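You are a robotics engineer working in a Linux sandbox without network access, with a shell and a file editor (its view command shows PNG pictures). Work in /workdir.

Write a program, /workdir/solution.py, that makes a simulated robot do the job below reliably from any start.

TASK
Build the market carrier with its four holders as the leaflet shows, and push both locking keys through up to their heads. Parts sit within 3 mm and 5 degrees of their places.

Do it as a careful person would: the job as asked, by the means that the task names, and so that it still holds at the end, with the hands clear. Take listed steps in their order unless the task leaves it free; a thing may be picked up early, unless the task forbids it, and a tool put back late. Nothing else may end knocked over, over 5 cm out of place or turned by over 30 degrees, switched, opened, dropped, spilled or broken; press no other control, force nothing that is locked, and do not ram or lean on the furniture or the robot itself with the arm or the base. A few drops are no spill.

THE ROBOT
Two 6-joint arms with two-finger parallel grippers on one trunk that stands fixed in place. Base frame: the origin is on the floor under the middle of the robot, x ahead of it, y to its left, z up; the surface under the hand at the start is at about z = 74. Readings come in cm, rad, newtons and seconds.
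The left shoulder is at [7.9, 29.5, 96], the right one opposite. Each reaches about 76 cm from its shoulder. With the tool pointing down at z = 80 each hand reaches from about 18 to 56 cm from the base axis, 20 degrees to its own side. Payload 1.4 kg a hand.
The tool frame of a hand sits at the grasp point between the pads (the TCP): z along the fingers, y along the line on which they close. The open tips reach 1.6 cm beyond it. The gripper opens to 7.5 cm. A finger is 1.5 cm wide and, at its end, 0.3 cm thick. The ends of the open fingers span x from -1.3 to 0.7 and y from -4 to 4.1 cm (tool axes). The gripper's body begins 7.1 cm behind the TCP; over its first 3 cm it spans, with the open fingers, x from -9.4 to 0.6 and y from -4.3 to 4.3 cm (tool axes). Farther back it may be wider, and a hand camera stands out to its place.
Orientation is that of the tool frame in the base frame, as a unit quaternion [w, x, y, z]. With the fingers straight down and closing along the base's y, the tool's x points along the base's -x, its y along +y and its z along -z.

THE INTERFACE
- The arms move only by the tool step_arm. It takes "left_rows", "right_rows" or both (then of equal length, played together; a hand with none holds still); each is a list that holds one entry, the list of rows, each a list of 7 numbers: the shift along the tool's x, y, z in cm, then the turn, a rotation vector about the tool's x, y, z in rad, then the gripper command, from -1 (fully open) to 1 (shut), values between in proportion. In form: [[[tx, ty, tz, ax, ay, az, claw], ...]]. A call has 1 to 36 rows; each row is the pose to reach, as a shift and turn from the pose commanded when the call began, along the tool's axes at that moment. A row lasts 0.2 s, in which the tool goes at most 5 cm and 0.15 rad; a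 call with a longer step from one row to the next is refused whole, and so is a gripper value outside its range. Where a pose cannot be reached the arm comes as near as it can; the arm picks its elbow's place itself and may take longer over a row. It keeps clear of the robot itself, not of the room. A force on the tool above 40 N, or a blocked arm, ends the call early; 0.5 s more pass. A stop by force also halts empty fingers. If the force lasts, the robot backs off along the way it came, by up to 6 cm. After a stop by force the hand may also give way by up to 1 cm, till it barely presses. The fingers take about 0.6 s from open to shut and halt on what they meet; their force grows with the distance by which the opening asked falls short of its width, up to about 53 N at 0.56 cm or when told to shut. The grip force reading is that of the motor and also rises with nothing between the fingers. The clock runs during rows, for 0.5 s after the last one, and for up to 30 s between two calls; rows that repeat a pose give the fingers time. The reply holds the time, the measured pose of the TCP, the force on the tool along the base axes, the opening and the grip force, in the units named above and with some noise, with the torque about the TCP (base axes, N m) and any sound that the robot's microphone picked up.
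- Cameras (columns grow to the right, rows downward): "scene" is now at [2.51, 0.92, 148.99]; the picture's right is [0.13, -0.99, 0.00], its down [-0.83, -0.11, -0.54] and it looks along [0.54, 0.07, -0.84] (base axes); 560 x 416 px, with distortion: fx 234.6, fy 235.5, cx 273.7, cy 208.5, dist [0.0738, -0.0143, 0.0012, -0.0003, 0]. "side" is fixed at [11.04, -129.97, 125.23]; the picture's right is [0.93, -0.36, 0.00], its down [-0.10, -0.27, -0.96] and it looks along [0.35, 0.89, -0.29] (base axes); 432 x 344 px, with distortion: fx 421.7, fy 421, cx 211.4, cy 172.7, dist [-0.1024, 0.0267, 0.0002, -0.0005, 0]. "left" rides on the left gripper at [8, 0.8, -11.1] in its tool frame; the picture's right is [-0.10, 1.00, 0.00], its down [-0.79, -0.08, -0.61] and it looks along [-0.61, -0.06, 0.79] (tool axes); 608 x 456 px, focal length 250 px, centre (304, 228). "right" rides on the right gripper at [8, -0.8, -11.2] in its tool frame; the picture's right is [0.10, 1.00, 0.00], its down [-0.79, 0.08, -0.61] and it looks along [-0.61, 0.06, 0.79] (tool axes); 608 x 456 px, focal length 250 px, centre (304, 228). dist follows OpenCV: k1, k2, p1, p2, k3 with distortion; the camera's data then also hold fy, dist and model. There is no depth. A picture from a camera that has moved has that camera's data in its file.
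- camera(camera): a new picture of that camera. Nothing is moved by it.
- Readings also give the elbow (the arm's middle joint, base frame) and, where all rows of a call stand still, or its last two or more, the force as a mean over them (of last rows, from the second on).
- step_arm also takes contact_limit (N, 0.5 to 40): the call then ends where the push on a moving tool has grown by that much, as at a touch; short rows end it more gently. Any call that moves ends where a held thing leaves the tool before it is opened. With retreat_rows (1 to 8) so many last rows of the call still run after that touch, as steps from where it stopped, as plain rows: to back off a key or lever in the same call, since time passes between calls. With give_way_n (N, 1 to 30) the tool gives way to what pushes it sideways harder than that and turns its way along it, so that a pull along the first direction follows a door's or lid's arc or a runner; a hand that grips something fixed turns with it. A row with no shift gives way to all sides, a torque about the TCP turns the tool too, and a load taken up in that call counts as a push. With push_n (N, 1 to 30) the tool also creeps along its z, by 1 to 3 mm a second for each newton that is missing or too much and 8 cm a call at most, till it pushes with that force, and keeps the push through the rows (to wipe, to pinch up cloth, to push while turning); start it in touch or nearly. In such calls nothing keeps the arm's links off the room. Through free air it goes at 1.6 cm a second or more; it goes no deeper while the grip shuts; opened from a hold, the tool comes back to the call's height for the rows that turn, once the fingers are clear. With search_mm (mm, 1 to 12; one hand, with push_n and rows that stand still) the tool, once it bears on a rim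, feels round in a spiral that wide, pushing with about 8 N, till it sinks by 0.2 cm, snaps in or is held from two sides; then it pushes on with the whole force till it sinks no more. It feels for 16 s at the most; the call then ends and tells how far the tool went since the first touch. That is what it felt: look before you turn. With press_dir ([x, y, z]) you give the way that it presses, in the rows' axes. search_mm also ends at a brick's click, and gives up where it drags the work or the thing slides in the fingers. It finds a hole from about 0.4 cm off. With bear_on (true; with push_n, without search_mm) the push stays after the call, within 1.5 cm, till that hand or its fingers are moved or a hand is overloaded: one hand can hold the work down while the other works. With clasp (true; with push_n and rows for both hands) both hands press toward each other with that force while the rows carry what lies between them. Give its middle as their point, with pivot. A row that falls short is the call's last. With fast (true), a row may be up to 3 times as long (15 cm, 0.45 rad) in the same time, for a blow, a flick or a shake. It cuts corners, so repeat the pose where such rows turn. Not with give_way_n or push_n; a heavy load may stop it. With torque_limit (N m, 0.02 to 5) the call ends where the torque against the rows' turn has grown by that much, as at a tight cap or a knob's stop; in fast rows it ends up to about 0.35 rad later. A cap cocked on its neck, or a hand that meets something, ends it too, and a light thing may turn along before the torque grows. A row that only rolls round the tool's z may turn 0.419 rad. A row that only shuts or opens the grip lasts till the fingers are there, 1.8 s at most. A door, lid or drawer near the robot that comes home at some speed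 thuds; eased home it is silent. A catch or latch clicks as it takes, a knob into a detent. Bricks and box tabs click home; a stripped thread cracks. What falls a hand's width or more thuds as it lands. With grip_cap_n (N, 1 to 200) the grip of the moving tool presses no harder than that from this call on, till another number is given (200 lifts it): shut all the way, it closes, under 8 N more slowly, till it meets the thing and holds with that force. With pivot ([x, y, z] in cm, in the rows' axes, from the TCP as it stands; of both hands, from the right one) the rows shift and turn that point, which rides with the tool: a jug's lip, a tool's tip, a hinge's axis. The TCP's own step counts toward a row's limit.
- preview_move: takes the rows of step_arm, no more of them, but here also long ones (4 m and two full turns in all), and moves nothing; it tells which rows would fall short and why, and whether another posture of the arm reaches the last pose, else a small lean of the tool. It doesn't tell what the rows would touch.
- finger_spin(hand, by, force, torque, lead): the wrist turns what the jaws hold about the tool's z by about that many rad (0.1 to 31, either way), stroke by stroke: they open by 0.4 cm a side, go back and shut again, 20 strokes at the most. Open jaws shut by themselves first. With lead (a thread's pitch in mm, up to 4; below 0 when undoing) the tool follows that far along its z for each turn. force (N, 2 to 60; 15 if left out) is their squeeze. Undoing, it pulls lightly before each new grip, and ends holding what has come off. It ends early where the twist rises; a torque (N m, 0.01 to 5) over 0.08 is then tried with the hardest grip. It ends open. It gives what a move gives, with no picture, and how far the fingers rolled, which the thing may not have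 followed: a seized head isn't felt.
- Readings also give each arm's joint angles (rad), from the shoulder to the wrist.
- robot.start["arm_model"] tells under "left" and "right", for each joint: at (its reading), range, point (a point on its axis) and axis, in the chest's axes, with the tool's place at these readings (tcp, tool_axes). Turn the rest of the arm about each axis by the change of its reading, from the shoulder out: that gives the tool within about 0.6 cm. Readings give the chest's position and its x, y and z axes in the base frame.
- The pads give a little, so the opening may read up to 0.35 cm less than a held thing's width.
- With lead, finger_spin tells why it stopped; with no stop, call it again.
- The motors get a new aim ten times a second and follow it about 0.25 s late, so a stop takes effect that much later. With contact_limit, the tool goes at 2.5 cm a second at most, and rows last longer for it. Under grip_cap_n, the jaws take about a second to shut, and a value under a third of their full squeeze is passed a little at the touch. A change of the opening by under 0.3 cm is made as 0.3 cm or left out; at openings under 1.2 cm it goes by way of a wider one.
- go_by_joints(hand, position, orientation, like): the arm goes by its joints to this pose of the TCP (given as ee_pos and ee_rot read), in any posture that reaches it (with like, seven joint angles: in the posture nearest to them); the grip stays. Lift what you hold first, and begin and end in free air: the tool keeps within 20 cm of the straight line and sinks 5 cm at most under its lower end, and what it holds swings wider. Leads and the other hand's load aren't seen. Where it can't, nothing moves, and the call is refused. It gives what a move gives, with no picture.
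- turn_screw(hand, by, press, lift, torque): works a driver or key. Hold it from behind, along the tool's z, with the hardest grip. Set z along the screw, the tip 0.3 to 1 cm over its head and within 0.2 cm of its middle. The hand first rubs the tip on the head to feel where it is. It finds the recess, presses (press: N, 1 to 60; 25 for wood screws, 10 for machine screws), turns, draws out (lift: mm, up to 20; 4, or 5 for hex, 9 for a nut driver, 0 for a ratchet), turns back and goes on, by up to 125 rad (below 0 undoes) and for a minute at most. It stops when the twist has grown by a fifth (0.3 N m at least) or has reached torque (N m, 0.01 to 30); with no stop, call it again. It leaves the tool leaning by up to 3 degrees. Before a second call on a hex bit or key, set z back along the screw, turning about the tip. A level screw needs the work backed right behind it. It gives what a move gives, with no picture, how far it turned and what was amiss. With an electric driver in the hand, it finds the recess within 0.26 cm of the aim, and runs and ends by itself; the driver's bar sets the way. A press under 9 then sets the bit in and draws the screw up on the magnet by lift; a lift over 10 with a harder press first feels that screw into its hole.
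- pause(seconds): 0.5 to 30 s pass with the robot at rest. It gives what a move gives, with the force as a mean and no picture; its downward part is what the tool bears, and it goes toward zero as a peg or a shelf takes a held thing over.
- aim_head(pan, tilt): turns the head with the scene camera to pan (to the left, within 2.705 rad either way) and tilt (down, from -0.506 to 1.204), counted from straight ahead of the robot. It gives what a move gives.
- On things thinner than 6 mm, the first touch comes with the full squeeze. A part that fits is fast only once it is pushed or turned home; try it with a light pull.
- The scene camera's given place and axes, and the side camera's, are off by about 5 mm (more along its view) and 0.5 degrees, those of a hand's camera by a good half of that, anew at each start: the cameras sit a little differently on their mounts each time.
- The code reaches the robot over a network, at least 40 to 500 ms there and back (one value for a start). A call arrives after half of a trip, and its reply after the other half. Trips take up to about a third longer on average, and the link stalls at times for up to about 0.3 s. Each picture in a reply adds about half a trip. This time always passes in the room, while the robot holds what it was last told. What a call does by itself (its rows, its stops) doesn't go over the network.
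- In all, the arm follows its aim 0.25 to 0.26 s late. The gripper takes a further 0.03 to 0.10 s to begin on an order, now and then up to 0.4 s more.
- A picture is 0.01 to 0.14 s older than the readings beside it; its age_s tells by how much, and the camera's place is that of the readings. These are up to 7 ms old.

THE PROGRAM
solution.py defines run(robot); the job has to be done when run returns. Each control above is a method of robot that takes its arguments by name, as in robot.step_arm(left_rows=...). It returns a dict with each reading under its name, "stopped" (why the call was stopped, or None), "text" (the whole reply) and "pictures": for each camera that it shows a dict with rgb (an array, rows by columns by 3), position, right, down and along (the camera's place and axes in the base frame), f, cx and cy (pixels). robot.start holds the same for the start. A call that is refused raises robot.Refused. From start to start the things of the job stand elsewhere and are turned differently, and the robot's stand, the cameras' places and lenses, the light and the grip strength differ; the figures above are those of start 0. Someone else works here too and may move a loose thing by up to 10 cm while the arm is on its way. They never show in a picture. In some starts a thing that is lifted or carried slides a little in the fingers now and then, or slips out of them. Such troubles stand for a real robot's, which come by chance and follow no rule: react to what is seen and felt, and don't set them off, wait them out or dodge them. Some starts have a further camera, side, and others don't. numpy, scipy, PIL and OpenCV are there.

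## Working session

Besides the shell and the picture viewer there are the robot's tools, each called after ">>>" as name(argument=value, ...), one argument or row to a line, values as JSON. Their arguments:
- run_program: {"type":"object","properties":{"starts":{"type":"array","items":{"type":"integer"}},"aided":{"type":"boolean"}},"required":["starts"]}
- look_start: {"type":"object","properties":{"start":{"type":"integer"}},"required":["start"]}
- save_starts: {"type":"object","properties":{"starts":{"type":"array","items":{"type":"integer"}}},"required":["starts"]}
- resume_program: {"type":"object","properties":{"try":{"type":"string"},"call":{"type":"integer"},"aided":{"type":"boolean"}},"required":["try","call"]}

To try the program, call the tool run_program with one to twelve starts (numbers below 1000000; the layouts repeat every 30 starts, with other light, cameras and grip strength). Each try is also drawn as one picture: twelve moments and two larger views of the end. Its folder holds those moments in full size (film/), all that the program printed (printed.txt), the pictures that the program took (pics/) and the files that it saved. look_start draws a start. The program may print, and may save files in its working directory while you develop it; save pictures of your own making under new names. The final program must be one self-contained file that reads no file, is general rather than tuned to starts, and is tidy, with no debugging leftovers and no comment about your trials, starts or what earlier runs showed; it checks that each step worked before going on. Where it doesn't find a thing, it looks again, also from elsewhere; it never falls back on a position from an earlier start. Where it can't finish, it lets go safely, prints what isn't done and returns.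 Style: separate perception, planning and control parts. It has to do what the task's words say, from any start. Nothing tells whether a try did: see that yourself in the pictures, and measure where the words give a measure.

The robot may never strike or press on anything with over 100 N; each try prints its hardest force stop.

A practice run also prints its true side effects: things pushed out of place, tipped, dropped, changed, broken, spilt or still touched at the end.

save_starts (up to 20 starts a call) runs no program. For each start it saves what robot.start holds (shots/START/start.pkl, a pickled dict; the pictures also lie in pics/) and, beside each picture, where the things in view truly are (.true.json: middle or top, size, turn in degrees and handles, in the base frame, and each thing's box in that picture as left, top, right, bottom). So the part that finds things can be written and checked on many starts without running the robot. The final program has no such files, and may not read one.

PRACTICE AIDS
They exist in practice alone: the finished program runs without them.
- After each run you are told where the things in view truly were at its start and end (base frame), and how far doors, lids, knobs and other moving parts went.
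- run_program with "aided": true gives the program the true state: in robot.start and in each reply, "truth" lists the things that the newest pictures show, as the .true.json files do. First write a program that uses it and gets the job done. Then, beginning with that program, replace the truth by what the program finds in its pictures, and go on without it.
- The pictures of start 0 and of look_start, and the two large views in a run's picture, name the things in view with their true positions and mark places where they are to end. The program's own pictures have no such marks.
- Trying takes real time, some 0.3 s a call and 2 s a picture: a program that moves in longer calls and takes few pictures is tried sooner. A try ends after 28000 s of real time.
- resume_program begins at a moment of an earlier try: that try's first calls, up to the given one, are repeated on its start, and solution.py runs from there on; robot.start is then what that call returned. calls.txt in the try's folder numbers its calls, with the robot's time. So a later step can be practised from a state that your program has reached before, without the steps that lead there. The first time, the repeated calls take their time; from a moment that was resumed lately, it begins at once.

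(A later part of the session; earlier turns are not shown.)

```bash
cd /workdir && cat src/g3_job.py
```

```text
# ======================================================================================
# The job: the whole carrier
# ======================================================================================

LAST_PARTS = UPRIGHT, BAR, KEY


class Builder(Fitter):
    """Works through the leaflet. Destination is where the floor is yet to be slid to."""

    destination, rack_shoved = None, False

    def loose(self, shape=None):
        """The parts that are still to be fitted."""
        fitted = [seat.thing for seat in self.seats]
        return [t for t in self.scene.known(shape) if t not in fitted and t.shape not in (FLOOR, RACK)]

    def on_table(self):
        return [t for t in self.loose() if t.parent is None]

    def giving(self, thing, seat, T):
        return {hand: self.planner.giving(hand, thing, seat, T) for hand in SIDE}

    def put_by(self, plan):
        """Carry out a plan for putting a thing down elsewhere. Returns whether there was one."""
        if plan and not self.skim(plan[0]):
            self.pick(plan[0])
            self.set_down(*plan)
        return plan is not None

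    def site(self):
        """The floor's pose for the work, and the boxes that are to be kept free for it and the carrier."""
        floor = self.scene.pose(self.floor) if self.destination is None else self.destination
        return floor, self.planner.track(self.floor, floor) + moved_boxes(floor, CARRIER_BULK)

    def aside(self, thing, harmless=lambda: True, reserved=()):
        """A plan for putting a thing out of the carrier's way, ready for its seat; or None."""
        floor, kept = self.site()
        seat = next(seat for seat in self.seats if seat.shape is thing.shape and seat.thing is None)
        with self.planner.supposing(without=self.loose()):
            give = {hand: np.minimum(costs, 6) for hand, costs in self.giving(thing, seat, floor @ seat.place).items()}
        return self.planner.by_way_of_table(thing, give, [*kept, *reserved], harmless)

    def vacate_spot(self, thing):
        """Move a smaller part off a spot where this one could be put aside. Returns whether that could be done."""
        planner, smaller = self.planner, [t for t in self.on_table() if t.shape.radius < thing.shape.radius]
        with planner.supposing(self.site()[1], smaller):
            spots = planner.spots(thing, thing.shape.stable[:1])
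        groups = dict.fromkeys(tuple(planner.touched_by(moved_boxes(T, thing.shape.boxes), smaller, 1.6)) for T in spots)
        for group in sorted(filter(None, groups), key=len)[:8]:
            with planner.supposing(without=group):
                plan = self.aside(thing)
            if plan and any(self.put_by(self.aside(t, reserved=moved_boxes(plan[1], thing.shape.boxes))) for t in group):
                return True
        return False

    def blockers(self, place, works, wanted):
        """A few things near the place whose absence lets works() come true, none of them needless."""
        def works_without(things):
            with self.planner.supposing(without=things):
                return works()

        things = sorted((t for t in self.on_table() if t not in wanted),
                        key=lambda t: np.linalg.norm((self.scene.pose(t)[:3, 3] - place)[:2]) - t.shape.high[2])[:7]
        if not works_without(things):
            return []
        for thing in things[::-1]:
            rest = [t for t in things if t is not thing]
            things = rest if works_without(rest) else things
        return things

    def make_room(self, place, works, wanted=()):
        """Move one of the things that keep works() from being true. Returns whether that could be done."""
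        things = self.blockers(place, works, wanted)

        def harmless():
            with self.planner.supposing(without=things):
                return works()

        return (any(self.put_by(self.aside(thing, harmless)) for thing in things)
                or (len(wanted) < 2 and any(self.free(thing, wanted) for thing in things)))

    def free(self, thing, others=()):
        """Move one of the things that keep the hands from this one, or else shove it. Returns whether that could be done."""
        if self.planner.can_take(thing):
            return False
        if self.make_room(self.scene.pose(thing)[:3, 3], lambda: self.planner.can_take(thing), [thing, *others]):
            return True
        return thing.parent is None and any(self.shove_for(thing, moved) for moved in (thing, *self.bases_near(thing)))

    def bases_near(self, thing):
        """The floor, and the rack unless it has been shoved before, where they are right beside the thing."""
        return [base for base in (self.floor, self.stock.rack)[:2 - self.rack_shoved]
                if self.planner.touched_by(moved_boxes(base.local, base.shape.boxes), [thing], 1.5)]

    def shove_for(self, thing, moved):
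        """Shove a thing, or a base beside it a little, so that it is easier to take. Returns whether that could be done."""
        planner = self.planner
        shoves = [shove for hand in SIDE for shove in planner.shoves(hand, moved)
                  if moved is thing or np.linalg.norm(shove[1]) < (3 if moved.shape is RACK else 5)]
        with planner.supposing(self.site()[1] if self.destination is not None or thing.shape in LAST_PARTS else (), self.loose()):
            after = np.array([np.mean([planner.hindrance(thing, moved, end) for end in ends]) for _, _, ends in shoves])
            worthwhile = after < max(planner.hindrance(thing, moved, moved.local) - 0.2, 5)
        if worthwhile.any():
            costs = np.where(worthwhile, 2 * after, np.inf) + [hold.cost for hold, _, _ in shoves]
            self.shove(*shoves[costs.argmin()][:2])
            self.rack_shoved |= moved.shape is RACK
        return worthwhile.any()

    def clear_up(self, but=None):
        """One step toward having no fallen part, but one of this shape, lie on another. Returns whether nothing more can be done."""
        for thing in self.on_table():
            others = [t for t in self.scene.known() if t not in (thing, self.stock.rack)]
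            if (thing.shape is not but and not thing.shape.is_resting(thing.local)
                    and any(self.planner.touched_by(moved_boxes(self.scene.pose(t), t.shape.boxes), [thing], 0.6) for t in others)
                    and self.put_by(self.aside(thing))):
                return False
        return True

    def draw_in(self):
        """One step toward having the floor within reach. Returns whether nothing more can be done for that."""
        for goal in self.planner.workplaces(self.floor):
            self.destination = goal
            in_way = self.planner.touched_by(self.planner.track(self.floor, goal), self.on_table(), 1.5)
            if not in_way:
                self.slide_floor(goal)
                break
            thing = max(in_way, key=lambda t: t.shape.radius)
            if self.put_by(self.aside(thing)) or self.free(thing) or self.vacate_spot(thing):
                return False
        self.destination = None
        return True

    def set_out(self):
        """One step toward having the last parts where the carrier won't hem them in. Returns whether they are."""
        with self.planner.supposing(moved_boxes(self.scene.pose(self.floor), CARRIER_BULK), self.loose()):
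            hemmed = [t for t in self.on_table() if t.shape in LAST_PARTS and not self.planner.can_take(t, askew=False)]
        return not any(self.put_by(self.aside(thing)) or (thing.local[2, 2] < 0.9 and self.free(thing)) for thing in hemmed)

    def found_elsewhere(self, thing):
        """Look closely for a fitted part. Returns whether it turns up away from its seat; else it counts as hidden there."""
        T = self.scene.pose(thing)
        if not self.confirm(thing):
            self.search_round({thing: T})
            if not thing.known or mismatch(thing.shape, self.scene.pose(thing), T) < 1:
                self.scene.put(thing, self.floor, T, SEATED, T)
        thing.doubt = 0
        return thing.parent is not self.floor

    def fill(self, seat):
        """One step toward having the seat filled. Returns whether it is."""
        if seat.thing is not None and (seat.thing.missed > 1 or (seat.thing.doubt > 2 and self.found_elsewhere(seat.thing))):
            seat.thing, seat.short = None, 0.0
            raise Trouble(f"a {NAMES[seat.shape]} has left its seat")
        uppermost = all(s.thing is None or s.shape is seat.shape for s in self.seats[self.seats.index(seat):])
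        if seat.thing is not None and uppermost and seat.shape not in SWAY and self.astray(seat):
            seat.thing = None
            raise Trouble(f"a {NAMES[seat.shape]} stands askew")
        if seat.thing is not None:
            if seat.short > HOME_SLACK / 2:
                self.squeeze_home(seat)
            return seat.short < HOME_SLACK
        if self.clear_up(seat.shape):
            self.fetch(seat)
        return False

    def fit(self, seat, hold, *passing):
        """Take a part and fit it, with the other hand if a pose and a hold for passing it on are given."""
        if self.skim(hold):
            return
        self.pick(hold)
        if passing:
            self.pass_on(hold, *passing)
        self.insert(self.hold, seat)

    def bring(self, seat, things, give):
        """Fit one of these parts by one of the given grasps, or do something that makes that possible. Returns whether it did."""
        planner, goal = self.planner, self.seat_pose(seat) @ seat.last
        holds = [hold for thing in things for hold in [planner.direct(thing, goal, give)] if hold]
        if holds:
            self.fit(seat, min(holds, key=lambda hold: hold.cost))
        if holds or any(self.put_by(planner.by_way_of_table(thing, give)) for thing in things):
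            return True
        for plan in filter(None, (planner.by_way_of_air(thing, goal, give) for thing in things)):
            self.fit(seat, *plan)
            return True
        onward = {hand: grasps(seat.shape).costs + 5 * (give[hand].min() < give[OTHER[hand]].min()) for hand in SIDE}
        return any(map(self.free, things)) or any(
            self.put_by(planner.righting(thing) or planner.by_way_of_table(thing, onward)) or self.vacate_spot(thing) for thing in things)

    def uncover(self, seat, works):
        """Take a later part out again that keeps works() from being true. Returns whether that could be done."""
        for later in self.seats[:self.seats.index(seat):-1]:
            with self.planner.supposing(without=[later.thing]):
                in_way = later.thing is not None and works()
            if in_way:
                thing, later.thing = later.thing, None
                return self.put_by(self.aside(thing))
        return False

    def fetch(self, seat):
        """One step toward having a part in the seat, if possible one that sits askew in the carrier or lies on something."""
        def rank(thing):
            return 0 if thing.parent is self.floor else 1 if thing.parent is None and not thing.shape.is_resting(thing.local) else 2

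        def in_reach():
            return min(costs.min() for costs in self.giving(things[0], seat, T).values()) < np.inf

        T, things = self.seat_pose(seat), sorted(self.loose(seat.shape), key=rank)
        if not in_reach():
            if not (self.make_room(T[:3, 3], in_reach) or self.uncover(seat, in_reach)):
                raise Trouble(f"the {things[0].name}'s seat is out of reach")
            return
        groups = [list(group) for _, group in itertools.groupby(things, rank)]
        if not any(self.bring(seat, group, self.giving(group[0], seat, T)) for group in groups):
            raise Trouble(f"no way to take the {things[0].name}")

    def fill_all(self, seats):
        """One step on the first of these seats that isn't filled, or on the last if its part is in hand. Returns whether all are."""
        if self.hold is not None:
            self.insert(self.hold, seats[-1])
        return all(self.fill(seat) for seat in seats)

    def still_holds(self, hold):
        """Whether the thing is in the fingers at all, however far it has slid there."""
        as_planned, gap = self.fingers_hold(hold), self.arms[hold.hand].gap
        if gap > EMPTY_GAP and not as_planned:
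            hold.width = max(hold.width, gap + 0.1)
            hold.narrower = hold.width - gap - 0.1
            self.scene.loosen(hold.thing, 50 * SLIP, self.scene.pads(hold.hand))
            self.look(hold.hand)
        return gap > EMPTY_GAP

    def recover(self):
        """After a mishap: free the hands, but for the card, which can't stand, and find what is not where it was."""
        hold = self.hold
        if hold is not None and self.still_holds(hold):
            self.park(OTHER[hold.hand])
            if hold.thing.shape is not CARD:
                self.set_down(hold, self.planner.resting_place(hold))
        elif hold is not None:
            self.hold, arm = None, self.arms[hold.hand]
            self.scene.put(hold.thing, None, self.planner.landing(hold.thing), lying(3, 1))
            if self.planner.space(hold.hand, arm.gap).gaps(arm.model.solve(shift(z=LIFT) @ arm.tool()))[0] > 0.5:
                arm.glide(shift(z=LIFT) @ arm.tool())
            self.find_again(hold.thing)
        self.park_both()
        self.look("scene")
        self.find_again(*(thing for thing in (self.floor, self.stock.rack, *self.loose()) if thing.missed))
        self.search_table()

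    def persist(self, step, *arguments):
        """Repeat a step till it tells that it is done, recovering from each mishap."""
        mishaps, trouble, self.excused = 0, None, []
        for _ in range(25):
            try:
                if trouble:
                    self.recover()
                trouble = None
                if step(*arguments):
                    return
            except Trouble as error:
                print("Mishap:", error)
                for hand, arm in self.arms.items():
                    self.planner.shunned[hand].append(arm.tool())
                mishaps, trouble = mishaps + 1, error
                if mishaps > 8:
                    raise
        raise Trouble("the work makes no headway")

    def misplaced(self):
        """Look the carrier over. Returns the seats whose parts are not in place."""
        self.expect_sway()
        top = apply(self.scene.pose(self.floor), (0, 0, 15))
        for hand, side in SIDE.items():
            self.park_both()
            for way in ((-0.8, 0.3 * side, 0.7), (-0.1, 0.5 * side, 1)):
                self.look_from(hand, top, way, 28)
        return [seat for seat in self.seats if self.astray(seat) or seat.thing.missed]

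    def straighten(self, seat):
        """Take hold of the bar or the card, and set it upright."""
        thing, here = seat.thing, self.scene.pose(seat.thing)
        costs = {hand: (self.planner.rate(hand, thing, [here], TAKING_PLAY) + grasps(seat.shape).costs)[None] for hand in SIDE}
        hold = self.planner.hold(thing, costs, [])
        if hold is None:
            raise Trouble(f"no way to take hold of the {thing.name}")
        self.grip(hold)
        arm, goal = self.arms[hold.hand], hold.tool(self.planned_pose(seat))
        try:
            arm.glide(goal, step=0.2)
            arm.settle(goal, goal[:3, 3])
            arm.relax()
        finally:
            self.draw_off(hold, hold.gap)

    def finish(self):
        """One step toward having every part in place. Returns whether nothing more can be done for that."""
        wrong = self.misplaced()
        if not self.fill_all(self.seats):
            return False
        for seat in wrong:
            if seat.shape in (BAR, KEY, CARD) and seat.touch_ups < 3:
                seat.touch_ups += 1
                if seat.shape is KEY:
                    self.check(seat, [])
                    self.fill(seat)
                else:
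                    self.straighten(seat)
                return False
        for seat in wrong:
            print(f"Not in place: a {NAMES[seat.shape]}")
        return True

    def build(self):
        self.survey()
        self.search_table()
        self.seats = leaflet_seats(np.sign(self.scene.pose(self.floor)[0, 1]))
        self.persist(self.clear_up)
        self.persist(self.draw_in)
        for count, seat in enumerate(self.seats):
            if seat.shape is not self.seats[count - 1].shape:
                self.persist(self.set_out)
            self.persist(self.fill_all, self.seats[:count + 1])
        self.persist(self.finish)

    def stand_clear(self):
        """Put down what is held, and take both hands away."""
        with contextlib.suppress(Trouble):
            if self.hold is not None and self.still_holds(self.hold):
                self.set_down(self.hold, self.planner.resting_place(self.hold))
        with contextlib.suppress(Trouble):
            self.park_both()


def run(robot):
    builder = Builder(robot)
    try:
        builder.build()
    except Trouble as trouble:
        left = [NAMES[seat.shape] for seat in builder.seats if seat.thing is None or seat.short > HOME_SLACK]
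        print(f"Not finished: {trouble}. Still to be fitted: {', '.join(left) if builder.seats else 'all parts'}.")
    builder.stand_clear()
```

```bash
cd /workdir && cat src/g1_handling.py src/g2_fitting.py
```

```text
# ======================================================================================
# The job: taking parts and setting them down
# ======================================================================================

IN_HAND = np.array([0.15, 0.03, 0.15, 0.02, 0.03, 0.02])
STAND_OFF, EMPTY_GAP = 12.0, 0.04


class Handler(Explorer):
    """Handles one thing at a time; hold tells how, for as long as it is in a hand."""

    hold = None

    def tool_for(self, thing, T):
        return T @ inverse(thing.local)

    def fingers_hold(self, hold):
        """Whether the fingers are as far apart as the thing is wide; if not at once, then when they have come to rest."""
        def as_wide():
            gap = self.arms[hold.hand].gap
            return gap > EMPTY_GAP and abs(gap + 0.13 + hold.narrower - hold.width) < 0.45

        if not as_wide():
            self.rig.note(self.rig.robot.pause(seconds=1.5))
        return as_wide()

    def watch(self, hold, *others):
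        """Look at a held thing, which may have slid in the fingers; with these other cameras too.

        Losing sight of it is a mishap only once, so that it can still be put down.
        """
        thing = hold.thing
        for spreads in (SLIP, 25 * SLIP):
            if not self.fingers_hold(hold):
                raise Trouble(f"the {thing.name} has left the fingers")
            self.scene.loosen(thing, spreads, self.scene.pads(hold.hand))
            pictures = [self.look(camera) for camera in (hold.hand, *others)]
            if hold.unseen or any(thing in p.fits for p in pictures) or not any(thing in p.misses for p in pictures):
                return pictures
        hold.unseen = True
        raise Trouble(f"the {thing.name} can't be seen in the fingers")

    def gripping(self, hold):
        """The tool's pose for a hold. A part that leans in the rack is set upright, so that it doesn't jam in its slot."""
        T = self.scene.pose(hold.thing)
        return hold.tool(turn(2, np.arctan2(T[1, 0], T[0, 0]), T[:3, 3]) if hold.thing.parent is self.stock.rack else T)

    def come_up(self, hold, short):
        """Take the open hand to where it comes at the thing from, or till so short of that."""
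        arm = self.arms[hold.hand]
        arm.opening = hold.gap
        self.go(hold.hand, arm.model.solve(hold.coming @ self.gripping(hold)), short)

    def close_in(self, hold):
        arm = self.arms[hold.hand]
        for away, rounds in ((hold.coming, 3), (EYE, 2)):
            target = away @ self.gripping(hold)
            arm.glide(target)
            arm.settle(target, apply(target, PAD_MIDDLE), 0.16, rounds=rounds, plumb=0.8)

    def hold_to_plan(self, thing, T, *pictures):
        """Break off if the pictures show things elsewhere, or this one otherwise than at T."""
        if self.heed(*pictures) or separation(T, self.scene.pose(thing))[1] > 1:
            raise Trouble("a thing was not where it had been")

    def reach(self, hold):
        """Bring the open hand round the thing by sight."""
        thing, hand, planned = hold.thing, hold.hand, self.scene.pose(hold.thing)
        self.park_both()
        self.hold_to_plan(thing, planned, self.look("scene"))
        for short in (STAND_OFF, 0.0):
            self.come_up(hold, short)
            if thing.parent is None:
                self.scene.loosen(thing, lying(0.2, 0.2 / thing.shape.radius))
            pictures = self.look(hand), self.look("scene")
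            self.hold_to_plan(thing, planned, *pictures)
            if thing in pictures[0].misses and (thing.missed or not short):
                self.find_again(thing)
                raise Trouble(f"the {thing.name} was not where it had been")
        self.close_in(hold)

    def draw_off(self, hold, gap, way=None):
        """Open the fingers and take them clear of the thing."""
        arm = self.arms[hold.hand]
        arm.set_opening(gap)
        arm.glide((hold.coming if way is None else way) @ arm.tool())

    def grip(self, hold):
        self.reach(hold)
        self.arms[hold.hand].set_opening(0)
        if not self.fingers_hold(hold):
            self.draw_off(hold, hold.gap)
            self.scene.loosen(hold.thing, lying(0.5, 0.5 / hold.thing.shape.radius))
            raise Trouble(f"the fingers missed the {hold.thing.name}")

    def pick(self, hold, lift=LIFT):
        thing, arm, base = hold.thing, self.arms[hold.hand], hold.thing.parent
        self.grip(hold)
        self.scene.put(thing, hold.hand, arm.tool() @ inverse(hold.grasp), IN_HAND, self.scene.pads(hold.hand))
        self.hold = hold
        if thing.shape is KEY and base is self.floor:
            arm.glide(self.tool_for(thing, self.scene.pose(thing) @ shift(-3)), step=0.3)
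        start = arm.tool()
        arm.glide(shift(z=lift) @ start)
        if base is not None and arm.tool()[2, 3] < start[2, 3] + lift - 0.7:
            arm.glide(start, step=0.3)
            self.let_go(hold, base, self.scene.pose(thing), IN_RACK)
            raise Trouble(f"the {thing.name} jams in the {base.name}")
        self.watch(hold)

    def carry(self, hold, target):
        """Bring the held thing to the pose that target() gives. Returns False where it had to look for something instead."""
        for short in (STAND_OFF, 0.0):
            self.go(hold.hand, self.arms[hold.hand].model.solve(self.tool_for(hold.thing, target())), short)
            if self.heed(*self.watch(hold, "scene")):
                self.park(OTHER[hold.hand])
                return False
        return True

    def pass_on(self, first, T, second):
        """Bring the held thing to the pose T, and let the other hand take it over."""
        thing, arm = first.thing, self.arms[second.hand]
        if not self.carry(first, lambda: T):
            raise Trouble("a thing was not where it had been")
        for short in (STAND_OFF, 0.0):
            self.come_up(second, short)
            self.watch(first, second.hand)
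        self.close_in(second)
        arm.set_opening(0)
        gap = opening(first.width, 2 * TAKING_PLAY)
        way = self.planner.retreat(first.hand, thing, self.scene.pose(thing), inverse(thing.local), gap, 0.0, arm.q)
        if way is None or not self.fingers_hold(second):
            self.draw_off(second, second.gap)
            raise Trouble(f"the {thing.name} could not be passed on")
        self.scene.put(thing, second.hand, arm.tool() @ inverse(second.grasp), 2 * IN_HAND, self.scene.pads(second.hand))
        self.hold = second
        self.draw_off(first, gap, way)
        self.watch(second, first.hand)
        self.park(first.hand)

    def let_go(self, hold, parent, T, spreads):
        """Leave the held thing, which stays at about T."""
        thing, gap = hold.thing, opening(hold.width, LEAVING_PLAY)
        way = self.planner.retreat(hold.hand, thing, self.scene.pose(thing), inverse(thing.local), gap)
        self.arms[hold.hand].relax()
        self.scene.put(thing, parent, T, spreads, T)
        self.hold = None
        self.draw_off(hold, gap, way)

    def set_down(self, hold, spot):
        if not self.carry(hold, lambda: shift(z=LIFT) @ spot):
            raise Trouble("a thing was not where it had been")
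        self.lower(hold, spot)

    def skim(self, hold):
        """The grip through the window is weak, so a far holder is first taken nearer just over the table. Returns whether it was."""
        needed = hold.width == WINDOW_PINCH and self.gripping(hold)[0, 3] > 58
        spot = self.planner.nearer(hold) if needed else None
        if spot is not None:
            self.pick(hold, 0.5)
            self.lower(hold, spot)
        return spot is not None

    def lower(self, hold, spot):
        """Take the held thing straight to a spot on the table, and leave it there."""
        thing, arm = hold.thing, self.arms[hold.hand]
        above = self.tool_for(thing, shift(z=0.5) @ spot)
        arm.glide(above)
        arm.settle(above, spot[:3, 3], 0.1, thing.shape.radius, 3)
        arm.glide(shift(z=-0.7) @ above, step=0.3)
        self.let_go(hold, None, spot, np.full(6, 0.02) + lying(0.2, 0.03))
        if thing in self.look(hold.hand).misses:
            self.find_again(thing)

    def push(self, hold, way):
        """Shift the hand, and the thing with it over the table."""
        arm = self.arms[hold.hand]
        tools = lines([arm.tool(), way @ arm.tool()], 0.4)
        friction = 0.5 * hold.thing.shape.weight
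        arm.bear(tools, tools[:, :3, 3], np.outer(np.minimum(np.arange(len(tools)), friction), unit(way[:3, 3])))

    def shove(self, hold, way):
        """Shove a thing along the way with the shut fingers, and see where it has got to."""
        arm = self.arms[hold.hand]
        self.reach(hold)
        self.push(hold, shift(*way))
        arm.glide(*(away @ shift(*-0.5 * unit(way)) @ arm.tool() for away in (EYE, hold.coming)), step=0.3)
        self.find_again(hold.thing)

    def slide_floor(self, goal):
        """Pinch the floor between a socket and its edge, and draw it over the table."""
        floor, here = self.floor, self.scene.pose(self.floor)
        costs = {hand: self.planner.rate(hand, floor, blend(here, goal, np.linspace(0, 1, 4)), TAKING_PLAY)[None] for hand in SIDE}
        hold = self.planner.hold(floor, costs, [goal])
        if hold is None:
            raise Trouble("no way to draw the carrier floor nearer")
        self.grip(hold)
        arm = self.arms[hold.hand]
        start = arm.tool()
        try:
            self.push(hold, goal @ inverse(here))
        finally:
            arm.relax()
            self.scene.put(floor, None, FLOOR.at_rest(arm.tool() @ inverse(start) @ self.scene.pose(floor)), lying(0.3, 0.03))
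            self.draw_off(hold, hold.gap)
        if floor not in self.look(hold.hand).fits:
            self.find_again(floor)
# ======================================================================================
# The job: fitting a part into its seat
# ======================================================================================

SEATED = np.array([0.04, 0.04, 0.03, 0.008, 0.008, 0.008])


class Fitter(Handler):
    seats = ()

    def planned_pose(self, seat):
        return self.scene.pose(self.floor) @ seat.place

    def seat_pose(self, seat):
        """The seat as it has swayed with its bearers."""
        T, sways = self.planned_pose(seat), []
        for bearer in seat.bearers:
            planned = self.planned_pose(bearer)
            point = np.clip(apply(inverse(planned), T[:3, 3]), bearer.shape.low, bearer.shape.high)
            sways.append(apply(self.scene.pose(bearer.thing), point) - apply(planned, point))
        return shift(*np.mean(sways, 0)) @ T if sways else T

    def expect_sway(self):
        """The handle yields to the lightest touch, and stands up again by itself."""
        for seat in self.seats:
            if seat.thing and seat.shape in SWAY:
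                T = self.planned_pose(seat) @ shift(*-seat.inward * seat.short)
                self.scene.put(seat.thing, self.floor, T, SWAY[seat.shape], T)

    def offset(self, thing, seat):
        return inverse(self.seat_pose(seat)) @ self.scene.pose(thing)

    def short_of(self, thing, seat, goal=EYE):
        """How far the thing's outermost corner is short of a pose in its seat; infinite where it is beside that."""
        offset, corners = self.offset(thing, seat), cuboid(*np.c_[thing.shape.low, thing.shape.high][:2], [0])
        if np.linalg.norm(np.cross(offset[:3, 3] - goal[:3, 3], seat.inward)) > 0.5:
            return np.inf
        return ((apply(goal, corners) - apply(offset, corners)) @ seat.inward).max()

    def astray(self, seat):
        """Whether the seat's part is shifted or turned by more than its play there allows."""
        offset = inverse(self.planned_pose(seat)) @ self.scene.pose(seat.thing)
        off = np.linalg.norm(apply(offset, seat.shape.middle) - seat.shape.middle)
        return off > (0.27 if seat.shape in SWAY else 0.36) or separation(EYE, offset)[1] > (0.04 if seat.shape is CARD else 0.075)

    def post_lookout(self, hold, T, others):
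        """Bring the free hand's camera to where it sees the held thing at T. Returns the camera that now does."""
        hand = OTHER[hold.hand]
        self.arms[hand].opening = 0
        for q in self.planner.lookouts(hold, T, others)[:3]:
            with contextlib.suppress(Trouble):
                self.go(hand, q)
                return hand
        return "scene"

    def line_up(self, hold, seat, stop, lookout):
        """Bring the held thing to the start of its way in, by sight."""
        thing, arm = hold.thing, self.arms[hold.hand]
        arm.glide(self.tool_for(thing, self.seat_pose(seat) @ stop.pose))
        arm.keep_aim()
        for _ in range(3):
            self.watch(hold, lookout)
            goal, before = self.seat_pose(seat) @ stop.pose, arm.q
            arm.settle(self.tool_for(thing, goal), apply(goal, stop.point), lever=seat.lever)
            if travel(before, arm.q) < 1.0:
                break

    def work_in(self, hold, seat, stops, lookout):
        """Take the held thing along the stops. Returns whether it got to the last."""
        poses, forces, points = sampled(stops)
        T = self.seat_pose(seat)
        self.arms[hold.hand].bear(self.tool_for(hold.thing, T @ poses), [apply(T @ P, p) for P, p in zip(poses, points)],
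                                  forces @ T[:3, :3].T)
        self.scene.loosen(self.floor, lying(0.05, 0.004))
        self.scene.loosen(hold.thing, SLIP, self.scene.pads(hold.hand))
        self.expect_sway()
        self.watch(hold, lookout)
        return self.short_of(hold.thing, seat, stops[-1].pose) < stops[-1].slack

    def wiggle(self, hold, seat, lookout):
        """Press the thing in while a sideways push goes round and round, ever stronger."""
        here = self.offset(hold.thing, seat)
        stops = [Stop(here)]
        for angle in np.arange(16) * np.pi / 3:
            aside = np.array([np.cos(angle), np.sin(angle), 0]) * min(1.0, 0.4 + angle / 12)
            stops.append(Stop(shift(*0.25 * aside - 0.1 * UP) @ blend(here, shift(z=here[2, 3]), 0.7), 2.5 * aside - 3 * UP))
        return self.work_in(hold, seat, stops + [Stop(EYE, -5 * UP, slack=min(0.45, 0.4 * seat.depth))], lookout)

    def go_in(self, hold, seat, way, lookout):
        self.line_up(hold, seat, way[0], lookout)
        checks = [0] + [i for i, stop in enumerate(way) if stop.slack]
        if all(self.work_in(hold, seat, way[first:last + 1], lookout) for first, last in zip(checks, checks[1:])):
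            return True
        return not seat.bearers and any(self.wiggle(hold, seat, lookout) for _ in range(2))

    def draw_out(self, hold, seat):
        """Take the held thing straight back till it is clear of the seat, however that has swayed."""
        thing, arm, T = hold.thing, self.arms[hold.hand], self.planned_pose(seat)
        arm.relax()
        inward, here = T[:3, :3] @ seat.inward, self.scene.pose(thing)
        way = (here[:3, 3] - T[:3, 3]) @ inward + seat.depth + (1.7 if seat.shape is KEY else 1.2)
        arm.glide(self.tool_for(thing, shift(*-inward * way) @ here), step=0.3)
        self.expect_sway()

    def leave_in(self, hold, seat, lookout):
        """Set the handle upright if it has swayed, let go, and see that the thing has stayed."""
        thing, arm = hold.thing, self.arms[hold.hand]
        short = np.clip(self.short_of(thing, seat), 0, seat.depth)
        short, sinking = (short, 0.0) if seat.shape is KEY else (0.0, short)
        T = self.planned_pose(seat) @ shift(*-seat.inward * short)
        if seat.bearers:
            arm.relax()
            arm.glide(shift(*(T - self.scene.pose(thing))[:2, 3]) @ arm.tool(), step=0.2)
        try:
            self.let_go(hold, self.floor, T, SEATED * max(1, sinking / 0.1))
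        finally:
            if self.hold is None:
                seat.thing, seat.short = thing, short
                self.expect_sway()
        self.check(seat, [self.look(camera) for camera in (hold.hand, lookout)])

    def check(self, seat, pictures):
        """Empty the seat again unless the pictures show its part in it."""
        thing = seat.thing
        seen = any(thing in p.fits for p in pictures)
        short = self.short_of(thing, seat) if seen or not any(thing in p.misses for p in pictures) else np.inf
        if short > (seat.depth - 0.13 if seat.shape is KEY else 0.3):
            seat.thing, seat.short = None, 0.0
            if not seen:
                self.find_again(thing)
            raise Trouble(f"the {thing.name} has not stayed in its seat")
        if seat.shape is KEY:
            seat.short = max(short, 0)

    def insert(self, hold, seat):
        thing, arm = hold.thing, self.arms[hold.hand]
        if not any(self.carry(hold, lambda: self.seat_pose(seat) @ seat.approach) for _ in range(4)):
            raise Trouble("things keep going astray")
        T = self.seat_pose(seat)
        ways = self.planner.ranked_ways(hold, seat, T)
        drawn_off = self.tool_for(thing, T) @ shift(z=-3.5) @ thing.local
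        lookout = self.post_lookout(hold, T @ seat.mouth, [drawn_off] + [T @ way[0].pose for way in ways])
        self.watch(hold, lookout)
        for way in itertools.islice(itertools.cycle(ways), 12 if seat.bearers else 6):
            try:
                done = self.go_in(hold, seat, way, lookout)
            except Trouble:
                self.draw_out(hold, seat)
                raise
            if done:
                return self.leave_in(hold, seat, lookout)
            self.draw_out(hold, seat)
        arm.glide(self.tool_for(thing, self.seat_pose(seat) @ seat.approach))
        raise Trouble(f"the {thing.name} won't go into its seat")

    def squeeze_home(self, seat):
        """Press a started key home between two fingers, one on its head and one behind the tenon."""
        gap, T = opening(SQUEEZE_WIDTH + seat.short, TAKING_PLAY), self.seat_pose(seat)
        hold = self.planner.squeeze(seat.thing, T @ shift(-seat.short / 2), gap)
        self.reach(hold)
        arm = self.arms[hold.hand]
        start = arm.tool()
        try:
            for share in (0.4, 0.7, 1.0):
                arm.opening = gap + share * (SQUEEZE_WIDTH - 0.5 - gap)
                arm.glide(shift(*T[:3, 0] * share * seat.short / 2) @ start, step=0.15)
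            arm.set_opening(0)
            seat.short = np.clip(arm.gap + 0.15 - SQUEEZE_WIDTH, 0, seat.short)
        finally:
            self.draw_off(hold, opening(max(arm.gap, SQUEEZE_WIDTH), TAKING_PLAY))
            self.expect_sway()
        self.check(seat, [self.look(hold.hand)])
```

```bash
cd /workdir && cat src/g0_survey.py src/f0_arm.py; ls runs/049_start130 | head -5; ls runs/049_start130 | wc -l
```

```text
# ======================================================================================
# The job: moving about and getting to know the table
# ======================================================================================

class Explorer:
    """Moves the arms through free air and looks at things."""

    def __init__(self, robot):
        self.rig = Rig(robot)
        self.scene, self.arms = self.rig.scene, self.rig.arms
        self.planner = Planner(self.scene, self.rig.lenses)
        self.stock = Stock(self.scene)
        self.floor = self.stock.floor
        self.excused = []

    def go(self, hand, q, short=0.0):
        """Take the arm on a clear path to these motor angles, or till so short of them."""
        arm = self.arms[hand]
        space = self.planner.space(hand, max(arm.gap, arm.opening))
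        for margin in (2.2, 1.2, 0.6) if space.gaps(q, with_load=False)[0] > -0.5 else ():
            path = find_path(space, arm.q, q, self.planner.rng, margin)
            if path is not None:
                arm.follow(timed(space, path, short))
                return arm.keep_aim()
        self.planner.shunned[hand].append(arm.model.tool(q))
        raise Trouble(f"no clear path for the {hand} arm")

    def park(self, hand):
        if travel(self.arms[hand].q, PARKED) > 5:
            self.go(hand, PARKED)

    def park_both(self):
        """Either arm may stand in the other's way."""
        with contextlib.suppress(Trouble):
            self.park("left")
        self.park("right")
        self.park("left")

    def look(self, camera):
        picture = self.rig.photo(camera)
        self.scene.observe(picture)
        return picture

    def look_from(self, hand, target, side, distance, around=10.0):
        """A picture of the target from about that side, or None where the camera can't get there."""
        for scatter in (0.15, 0.4):
            for q in self.planner.viewpoints(hand, np.asarray(target, float), side, distance, scatter, around=around)[:2]:
                with contextlib.suppress(Trouble):
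                    self.go(hand, q)
                    return self.look(hand)
        return None

    def find_floor(self):
        for hand, arm in self.arms.items():
            arm.follow(np.linspace(arm.q, arm.q - (0, 0.4, 0, 0, 0, 0), 9)[1:])
            arm.opening = 0
        self.park_both()
        for pan, tilt in ((0, 0.95), (0.15, 0.85), (-0.15, 1.05)):
            self.rig.note(self.rig.robot.aim_head(pan=pan, tilt=tilt))
            picture = self.rig.photo("scene")
            if self.stock.find_floor(picture):
                return picture
        raise Trouble("the carrier floor is nowhere to be seen")

    def tour(self):
        """Pictures from high above: of the floor from several sides, then of the table's ends."""
        middle, pictures = self.scene.pose(self.floor)[:3, 3], []
        for hand, side in SIDE.items():
            for offset, way, distance in [((0, 0), (-0.2, 0.3), 42), ((-5, 0), (-0.7, 0), 42), ((-10, 8), (0.2, 0.3), 40),
                                          ((-12, 32), (0.3, -0.3), 42), ((2, 36), (-0.6, -0.4), 44),
                                          ((12, 38), (-0.3, -0.1), 40), ((-4, 42), (-0.1, -0.4), 42), ((-16, 38), (0, 0), 40)]:
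                target = middle + (offset[0], side * offset[1], 0)
                pictures.append(self.look_from(hand, target, (way[0], side * way[1], 1), distance, 14))
            self.park(hand)
        return [picture for picture in pictures if picture is not None]

    def survey(self):
        pictures = [self.find_floor(), *self.tour()]
        self.scene.review(pictures)
        self.stock.find_furniture(pictures)
        self.stock.take(pictures)
        self.planner.room = surroundings(self.stock.table) + [(self.stock.leaflet @ T, half) for T, half in LEAFLET.boxes]
        self.planner.unexplored = []
        for thing in self.scene.known():
            if thing.parent is None and thing.local[2, 2] < 0.99:
                self.confirm(thing)

    def views(self, target, distance):
        """Pictures of a place from several sides, by a free hand if one is near enough."""
        hand = "left" if target[1] > 0 else "right"
        if self.scene.held(hand) is not None and abs(target[1]) < 22:
            hand = OTHER[hand]
        self.park(OTHER[hand])
        pictures = [self.look_from(hand, target, side, distance)
                    for side in ((-0.1, 0, 1), (0.15, 0.45, 1), (-0.55, 0, 1), (0.15, -0.45, 1))]
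        return [picture for picture in pictures if picture is not None]

    def confirm(self, thing):
        """Whether new pictures bear out where a thing seems to have been found; if not, it is missing again."""
        pictures = self.views(apply(self.scene.pose(thing), thing.shape.middle), 30)
        shares = [p.fits[thing].share if thing in p.fits else 0.3 for p in pictures if thing in (*p.fits, *p.misses)]
        evidence = sum(p.fits[thing].hits - 0.5 * p.fits[thing].count for p in pictures if thing in p.fits)
        if sum(shares) <= 0.6 * len(shares) or evidence < 6:
            self.stock.reject(thing)
        return thing.known

    def search(self, places, boxes):
        """Look at one place after the other till no part is missing; they may stand anywhere in the boxes."""
        overview, self.stock.rejected = self.look("scene"), []
        with self.planner.supposing(boxes):
            for place in places:
                missing = self.stock.missing()
                pictures = [overview, *self.views(place, 34)] if missing else []
                for _ in range(3 if missing else 0):
                    self.stock.search(pictures)
                    missing = [t for t in missing if t.known and t.parent is None and not self.confirm(t)]
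                    if not missing:
                        break

    def search_round(self, poses):
        """Look for these things round the poses that they had. Returns their places."""
        places = [apply(T, thing.shape.middle) for thing, T in poses.items()]
        for thing in poses:
            thing.local = None
        self.search(places, [span(x - 15, x + 15, y - 15, y + 15, 60, z + t.shape.middle[2]) for t, (x, y, z) in zip(poses, places)])
        return places

    def search_table(self, near=None):
        """Search all of the table for what is missing, first near this place or near things of its kind."""
        missing = self.stock.missing()
        if missing:
            if near is None:
                near = np.mean([self.scene.pose(t)[:3, 3] for t in self.scene.known(missing[0].shape) or [self.floor]], 0)
            places = [np.r_[self.stock.table + (x, y), TABLE_TOP] for y in (42, 21, 0, -21, -42) for x in (-24, -6, 12)]
            self.search(sorted(places, key=lambda place: np.linalg.norm(place - near)),
                        [span(14, 110, -70, 70, 60, TABLE_TOP + max(t.shape.high[2] for t in missing))])
        if self.stock.missing():
            raise Trouble(f"a {self.stock.missing()[0].name} can't be found")

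    def find_base(self, base):
        """Look for the floor or the rack, which take along what is on them. Returns a picture of it."""
        hand = next(hand for hand in SIDE if self.scene.held(hand) is None)
        for camera in ("scene", *SIDE):
            self.scene.loosen(base, lying(4.0, 0.2))
            if base in self.look(camera).fits:
                break
        self.park_both()
        self.scene.loosen(base, lying(0.5, 0.03))
        picture = self.look_from(hand, self.scene.pose(base)[:3, 3], (-0.4, 0, 1), 38) or self.look("scene")
        if base not in picture.fits:
            base.missed = 1
            raise Trouble(f"the {base.name} can't be found")
        return picture

    def on_its_base(self, thing):
        """Whether a second look shows the thing in its place in the rack or the carrier."""
        if thing.parent is self.stock.rack:
            return thing not in self.find_base(thing.parent).misses
        return thing.parent is self.floor and self.confirm(thing)

    def find_again(self, *things):
        """Look for things that are not where they were."""
        lost = {}
        for thing in things:
            thing.missed, T = 0, self.scene.pose(thing)
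            if thing.shape in (FLOOR, RACK):
                self.find_base(thing)
            elif not self.on_its_base(thing):
                lost[thing] = T
        if lost:
            self.search_table(self.search_round(lost)[0])

    def heed(self, *pictures):
        """Find the things on the table that these pictures miss. Returns whether the arms had to look for any."""
        lost = {t: self.scene.pose(t) for t in self.scene.known() if t.parent is None and t not in self.excused
                and any(t in p.misses for p in pictures) and not any(t in p.fits for p in pictures)}
        self.find_again(*lost)
        self.excused += [t for t, T in lost.items() if mismatch(t.shape, self.scene.pose(t), T) < 0.7]
        return bool(lost)
# ======================================================================================
# Control: driving the arms
# ======================================================================================

class Trouble(Exception):
    """A move or a step did not work out; the message says which."""


def read_pose(reply, hand):
    w, x, y, z = reply[hand + "_ee_rot"]
    return pose(Rotation.from_quat([x, y, z, w]).as_matrix(), reply[hand + "_ee_pos"])


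class Friction:
    """How far each joint comes to rest short of its command, learned from the moves so far."""

    def __init__(self):
        self.weights = 1e-3 * np.array([(5.5, 0, 0), (4, 2, 0), (10, 1, -0.7), (14, 0, 0), (15, 0, 0), (13, 0, 0)])
        self.covariance = np.tile(np.diag(np.array([5e-3, 1e-3, 0.7e-3]) ** 2), (6, 1, 1))

    @staticmethod
    def features(q, way):
        torques = gravity_torques(q)
        return np.stack([way, way * np.abs(torques), torques], -1)

    def lag(self, q, way):
        return (self.features(q, way) * self.weights).sum(-1)

    def learn(self, q, way, lag):
        features = self.features(q, way) * (np.abs(way) > 0.95)[:, None]
        reach = np.einsum("jab,jb->ja", self.covariance, features)
        gain = reach / ((reach * features).sum(1) + 4.5e-3 ** 2)[:, None]
        self.weights += gain * np.clip(lag - self.lag(q, way), -0.015, 0.015)[:, None]
        self.covariance -= gain[:, :, None] * reach[:, None]


class Arm:
    """One arm. It is commanded in motor angles, which go to the robot as rows of tool poses.

    The joints are springs with friction, so each command leads the posture that it is meant to give.
    """

    STIFFNESS = np.array([80.0, 80.0, 80.0, 20.0, 20.0, 20.0])
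    SUBSETS = np.array(list(itertools.product((0.0, 1.0), repeat=6)))

    def __init__(self, rig, hand, reply):
        self.rig, self.hand, self.side = rig, hand, SIDE[hand]
        self.aim = read_pose(reply, hand)
        self.q, self.drive, self.way = joint_angles(self.side, self.aim), np.zeros(6), np.zeros(6)
        self.friction = Friction()
        self.read(reply)
        self.opening, self.was_stopped = self.gap, False

    def read(self, reply):
        self.reading = read_pose(reply, self.hand)
        q = joint_angles(self.side, self.reading)
        self.drive = np.clip(self.drive + np.where(np.abs(q - self.q) > 0.0015, (q - self.q) / 0.0025, 0), -1, 1)
        self.q, self.gap = q, reply[self.hand + "_finger_gap"]
        self.force = np.array(reply[self.hand + "_contact_force"])
        self.readings = list(reply[self.hand + "_joint angles"])

    @property
    def model(self):
        return self.rig.scene.arms[self.hand]

    @property
    def command(self):
        return joint_angles(self.side, self.aim)

    def tool(self):
        return self.model.tool(self.q, self.drive)

    def jacobian(self, q, point):
        """Shift of a point that rides on the tool, and the tool's turn (rows), for each joint (columns)."""
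        return adjoint(shift(*-point)) @ self.model.twists(q)

    def flexure(self, q, point, force):
        """How far the commands have to lead for the tool to exert this force at the point."""
        return self.jacobian(q, point)[:3].T @ force / 100 / self.STIFFNESS

    def load_flexure(self, q):
        load = self.rig.scene.held(self.hand)
        if load is None:
            return np.zeros(6)
        return self.flexure(q, apply(self.model.tool(q) @ load.local, load.shape.middle), UP * load.shape.weight)

    def lag(self, q, way):
        return self.friction.lag(q, way) + self.load_flexure(q)

    def play(self, postures, **options):
        """Command these motor angles, one to a row."""
        poses = [self.aim]
        for T in link_poses(self.side, np.clip(postures, Q_LOW + 0.01, Q_HIGH - 0.01))[3]:
            distance, angle = separation(poses[-1], T)
            count = int(max(distance / 4.8, angle / 0.145)) + 1
            poses += list(blend(poses[-1], T, np.arange(1, count + 1) / count))
        claw = np.clip(1 - 2 * self.opening / FULL_GAP, -1, 1)
        for first in range(1, len(poses), 36):
            batch = np.array(poses[first:first + 36])
            rows = np.c_[to_vector(inverse(self.aim) @ batch), np.full(len(batch), claw)]
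            try:
                reply = self.rig.robot.step_arm(**{self.hand + "_rows": [rows.tolist()]}, **options)
            except self.rig.robot.Refused as refusal:
                raise Trouble(f"a move of the {self.hand} arm was refused: {refusal}") from refusal
            self.aim = batch[-1]
            self.rig.note(reply)
            if reply["stopped"] or any("out of reach" in key for key in reply):
                self.aim, self.way, self.was_stopped = self.reading, np.zeros(6), True
                raise Trouble(f"the {self.hand} arm " + ("was stopped" if reply["stopped"] else "fell short"))

    def commands(self, postures):
        """Commands that take the joints through these motor angles, and the way that each goes last."""
        rest, way, out = self.q, self.way, []
        surplus = np.clip(self.command - rest - self.lag(rest, way), -0.008, 0.008) * np.abs(way)
        for q in postures:
            step = np.where(np.abs(q - rest) > 0.0012, q - rest, 0)
            surplus = surplus * (step * way >= 0) * np.exp(-np.abs(step) / 0.1)
            rest, way = rest + step, np.where(step, np.sign(step), way)
            out.append(rest + self.lag(rest, way) + surplus)
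        return np.array(out), way

    def follow(self, postures, **options):
        """Pass through these motor angles and come to rest."""
        start = self.q
        commands, self.way = self.commands(postures)
        self.play(np.vstack([commands, commands[-1:]]), **options)
        if len(postures) > 3 and self.rig.scene.held(self.hand) is None:
            moving = np.abs(postures[-1] - postures[-3]) > 0.005
            self.friction.learn(self.q, self.way * moving * (travel(start, self.q) > 10), self.command - self.q)

    def postures(self, tools):
        """Motor angles for a run of tool poses, with the joints' play taken up as they go."""
        q = self.model.solve(tools, self.drive)
        if limit_margin(q).min() < 0:
            raise Trouble(f"a pose is out of the {self.hand} arm's reach")
        steps = np.diff(np.vstack([self.q, q]), axis=0) / 0.0025
        drives = list(itertools.accumulate(steps, lambda drive, step: np.clip(drive + step, -1, 1), initial=self.drive))
        return self.model.solve(tools, np.array(drives[1:]))

    def glide(self, *stops, step=0.6, **options):
        """Take the tool on straight lines through these poses."""
        self.follow(self.postures(lines([self.tool(), *stops], step)), **options)

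    def bear(self, tools, points, forces):
        """Take the tool through these poses while it exerts the forces at the points."""
        postures = self.postures(tools)
        commands, self.way = self.commands(postures)
        commands += [self.flexure(*row) for row in zip(postures, points, forces)]
        self.play(np.vstack([commands, commands[-1:]]))

    def settle(self, target, point, tolerance=0.1, lever=3.0, rounds=5, plumb=0.4):
        """Nudge the joints till the tool is at the target, above all at the point.

        A miss in height counts by the factor plumb, and a turn like a shift at the lever's end.
        A joint that breaks loose jumps a little, so each round moves only those that promise a gain.
        """
        weights = np.array([1, 1, plumb, lever, lever, lever])
        for _ in range(rounds):
            miss = weights * to_vector(shift(*-point) @ target @ inverse(self.tool()) @ shift(*point))
            if np.linalg.norm(miss) < tolerance:
                break
            rows = weights[:, None] * self.jacobian(self.q, point)
            parts = rows * self.SUBSETS[:, None]
            steps = np.linalg.solve(parts.transpose(0, 2, 1) @ parts + 2 * np.eye(6), (miss @ parts)[..., None])[..., 0]
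            scatter = self.SUBSETS * 0.002 * np.linalg.norm(rows, axis=0)
            best = np.argmin(((miss - steps @ rows.T) ** 2).sum(1) + (scatter ** 2).sum(1))
            if best == 0:
                break
            step = steps[best]
            back = (step * self.way <= 0) & (self.SUBSETS[best] > 0)
            self.way = np.where(back, np.sign(step), self.way)
            goal = np.where(back, self.q + self.lag(self.q, self.way), self.command)
            self.play([goal + step - self.model.errors[ArmModel.PLAY] * back * (self.way - self.drive)] * 2)

    def relax(self):
        """Stay as it is, without bearing on anything."""
        self.way = np.zeros(6)
        self.play([self.q + self.lag(self.q, self.way)] * 2)

    def keep_aim(self):
        """Set the robot's commanded pose outright where it has parted from the aim. The hand has to be in free air.

        That happens at a stop, and without a word where the robot keeps a row clear of its own body.
        """
        if self.was_stopped or np.abs(self.command - self.q - self.lag(self.q, self.way)).max() > 0.022:
            aim = link_poses(self.side, np.clip(self.q + self.lag(self.q, np.zeros(6)), Q_LOW + 0.01, Q_HIGH - 0.01))[3]
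            x, y, z, w = Rotation.from_matrix(aim[:3, :3]).as_quat()
            with contextlib.suppress(self.rig.robot.Refused):
                self.rig.note(self.rig.robot.go_by_joints(hand=self.hand, position=aim[:3, 3].tolist(),
                                                          orientation=[w, x, y, z], like=self.readings))
                self.aim, self.way, self.was_stopped = aim, np.zeros(6), False

    def set_opening(self, opening, **options):
        self.opening = opening
        self.play([self.command] * 4, **options)


class Rig:
    """The robot, and what its cameras have told about the scene."""

    def __init__(self, robot):
        self.robot = robot
        start = robot.start
        self.arms = {hand: Arm(self, hand, start) for hand in SIDE}
        self.lenses = {hand: Picture(hand, start["pictures"][hand], None) for hand in SIDE}
        seats = {hand: inverse(arm.reading) @ self.lenses[hand].given for hand, arm in self.arms.items()}
        self.scene = Scene(seats, self.postures())

    def postures(self):
        return {hand: (arm.q, arm.drive, arm.gap) for hand, arm in self.arms.items()}

    def note(self, reply=None):
        for arm in self.arms.values():
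            if reply is not None:
                arm.read(reply)
        self.scene.moved(self.postures())

    def photo(self, camera):
        return Picture(camera, self.robot.camera(camera=camera)["pictures"][camera], self.postures())
calls.txt
film
film.png
log.pkl
o002.jpg
133
```

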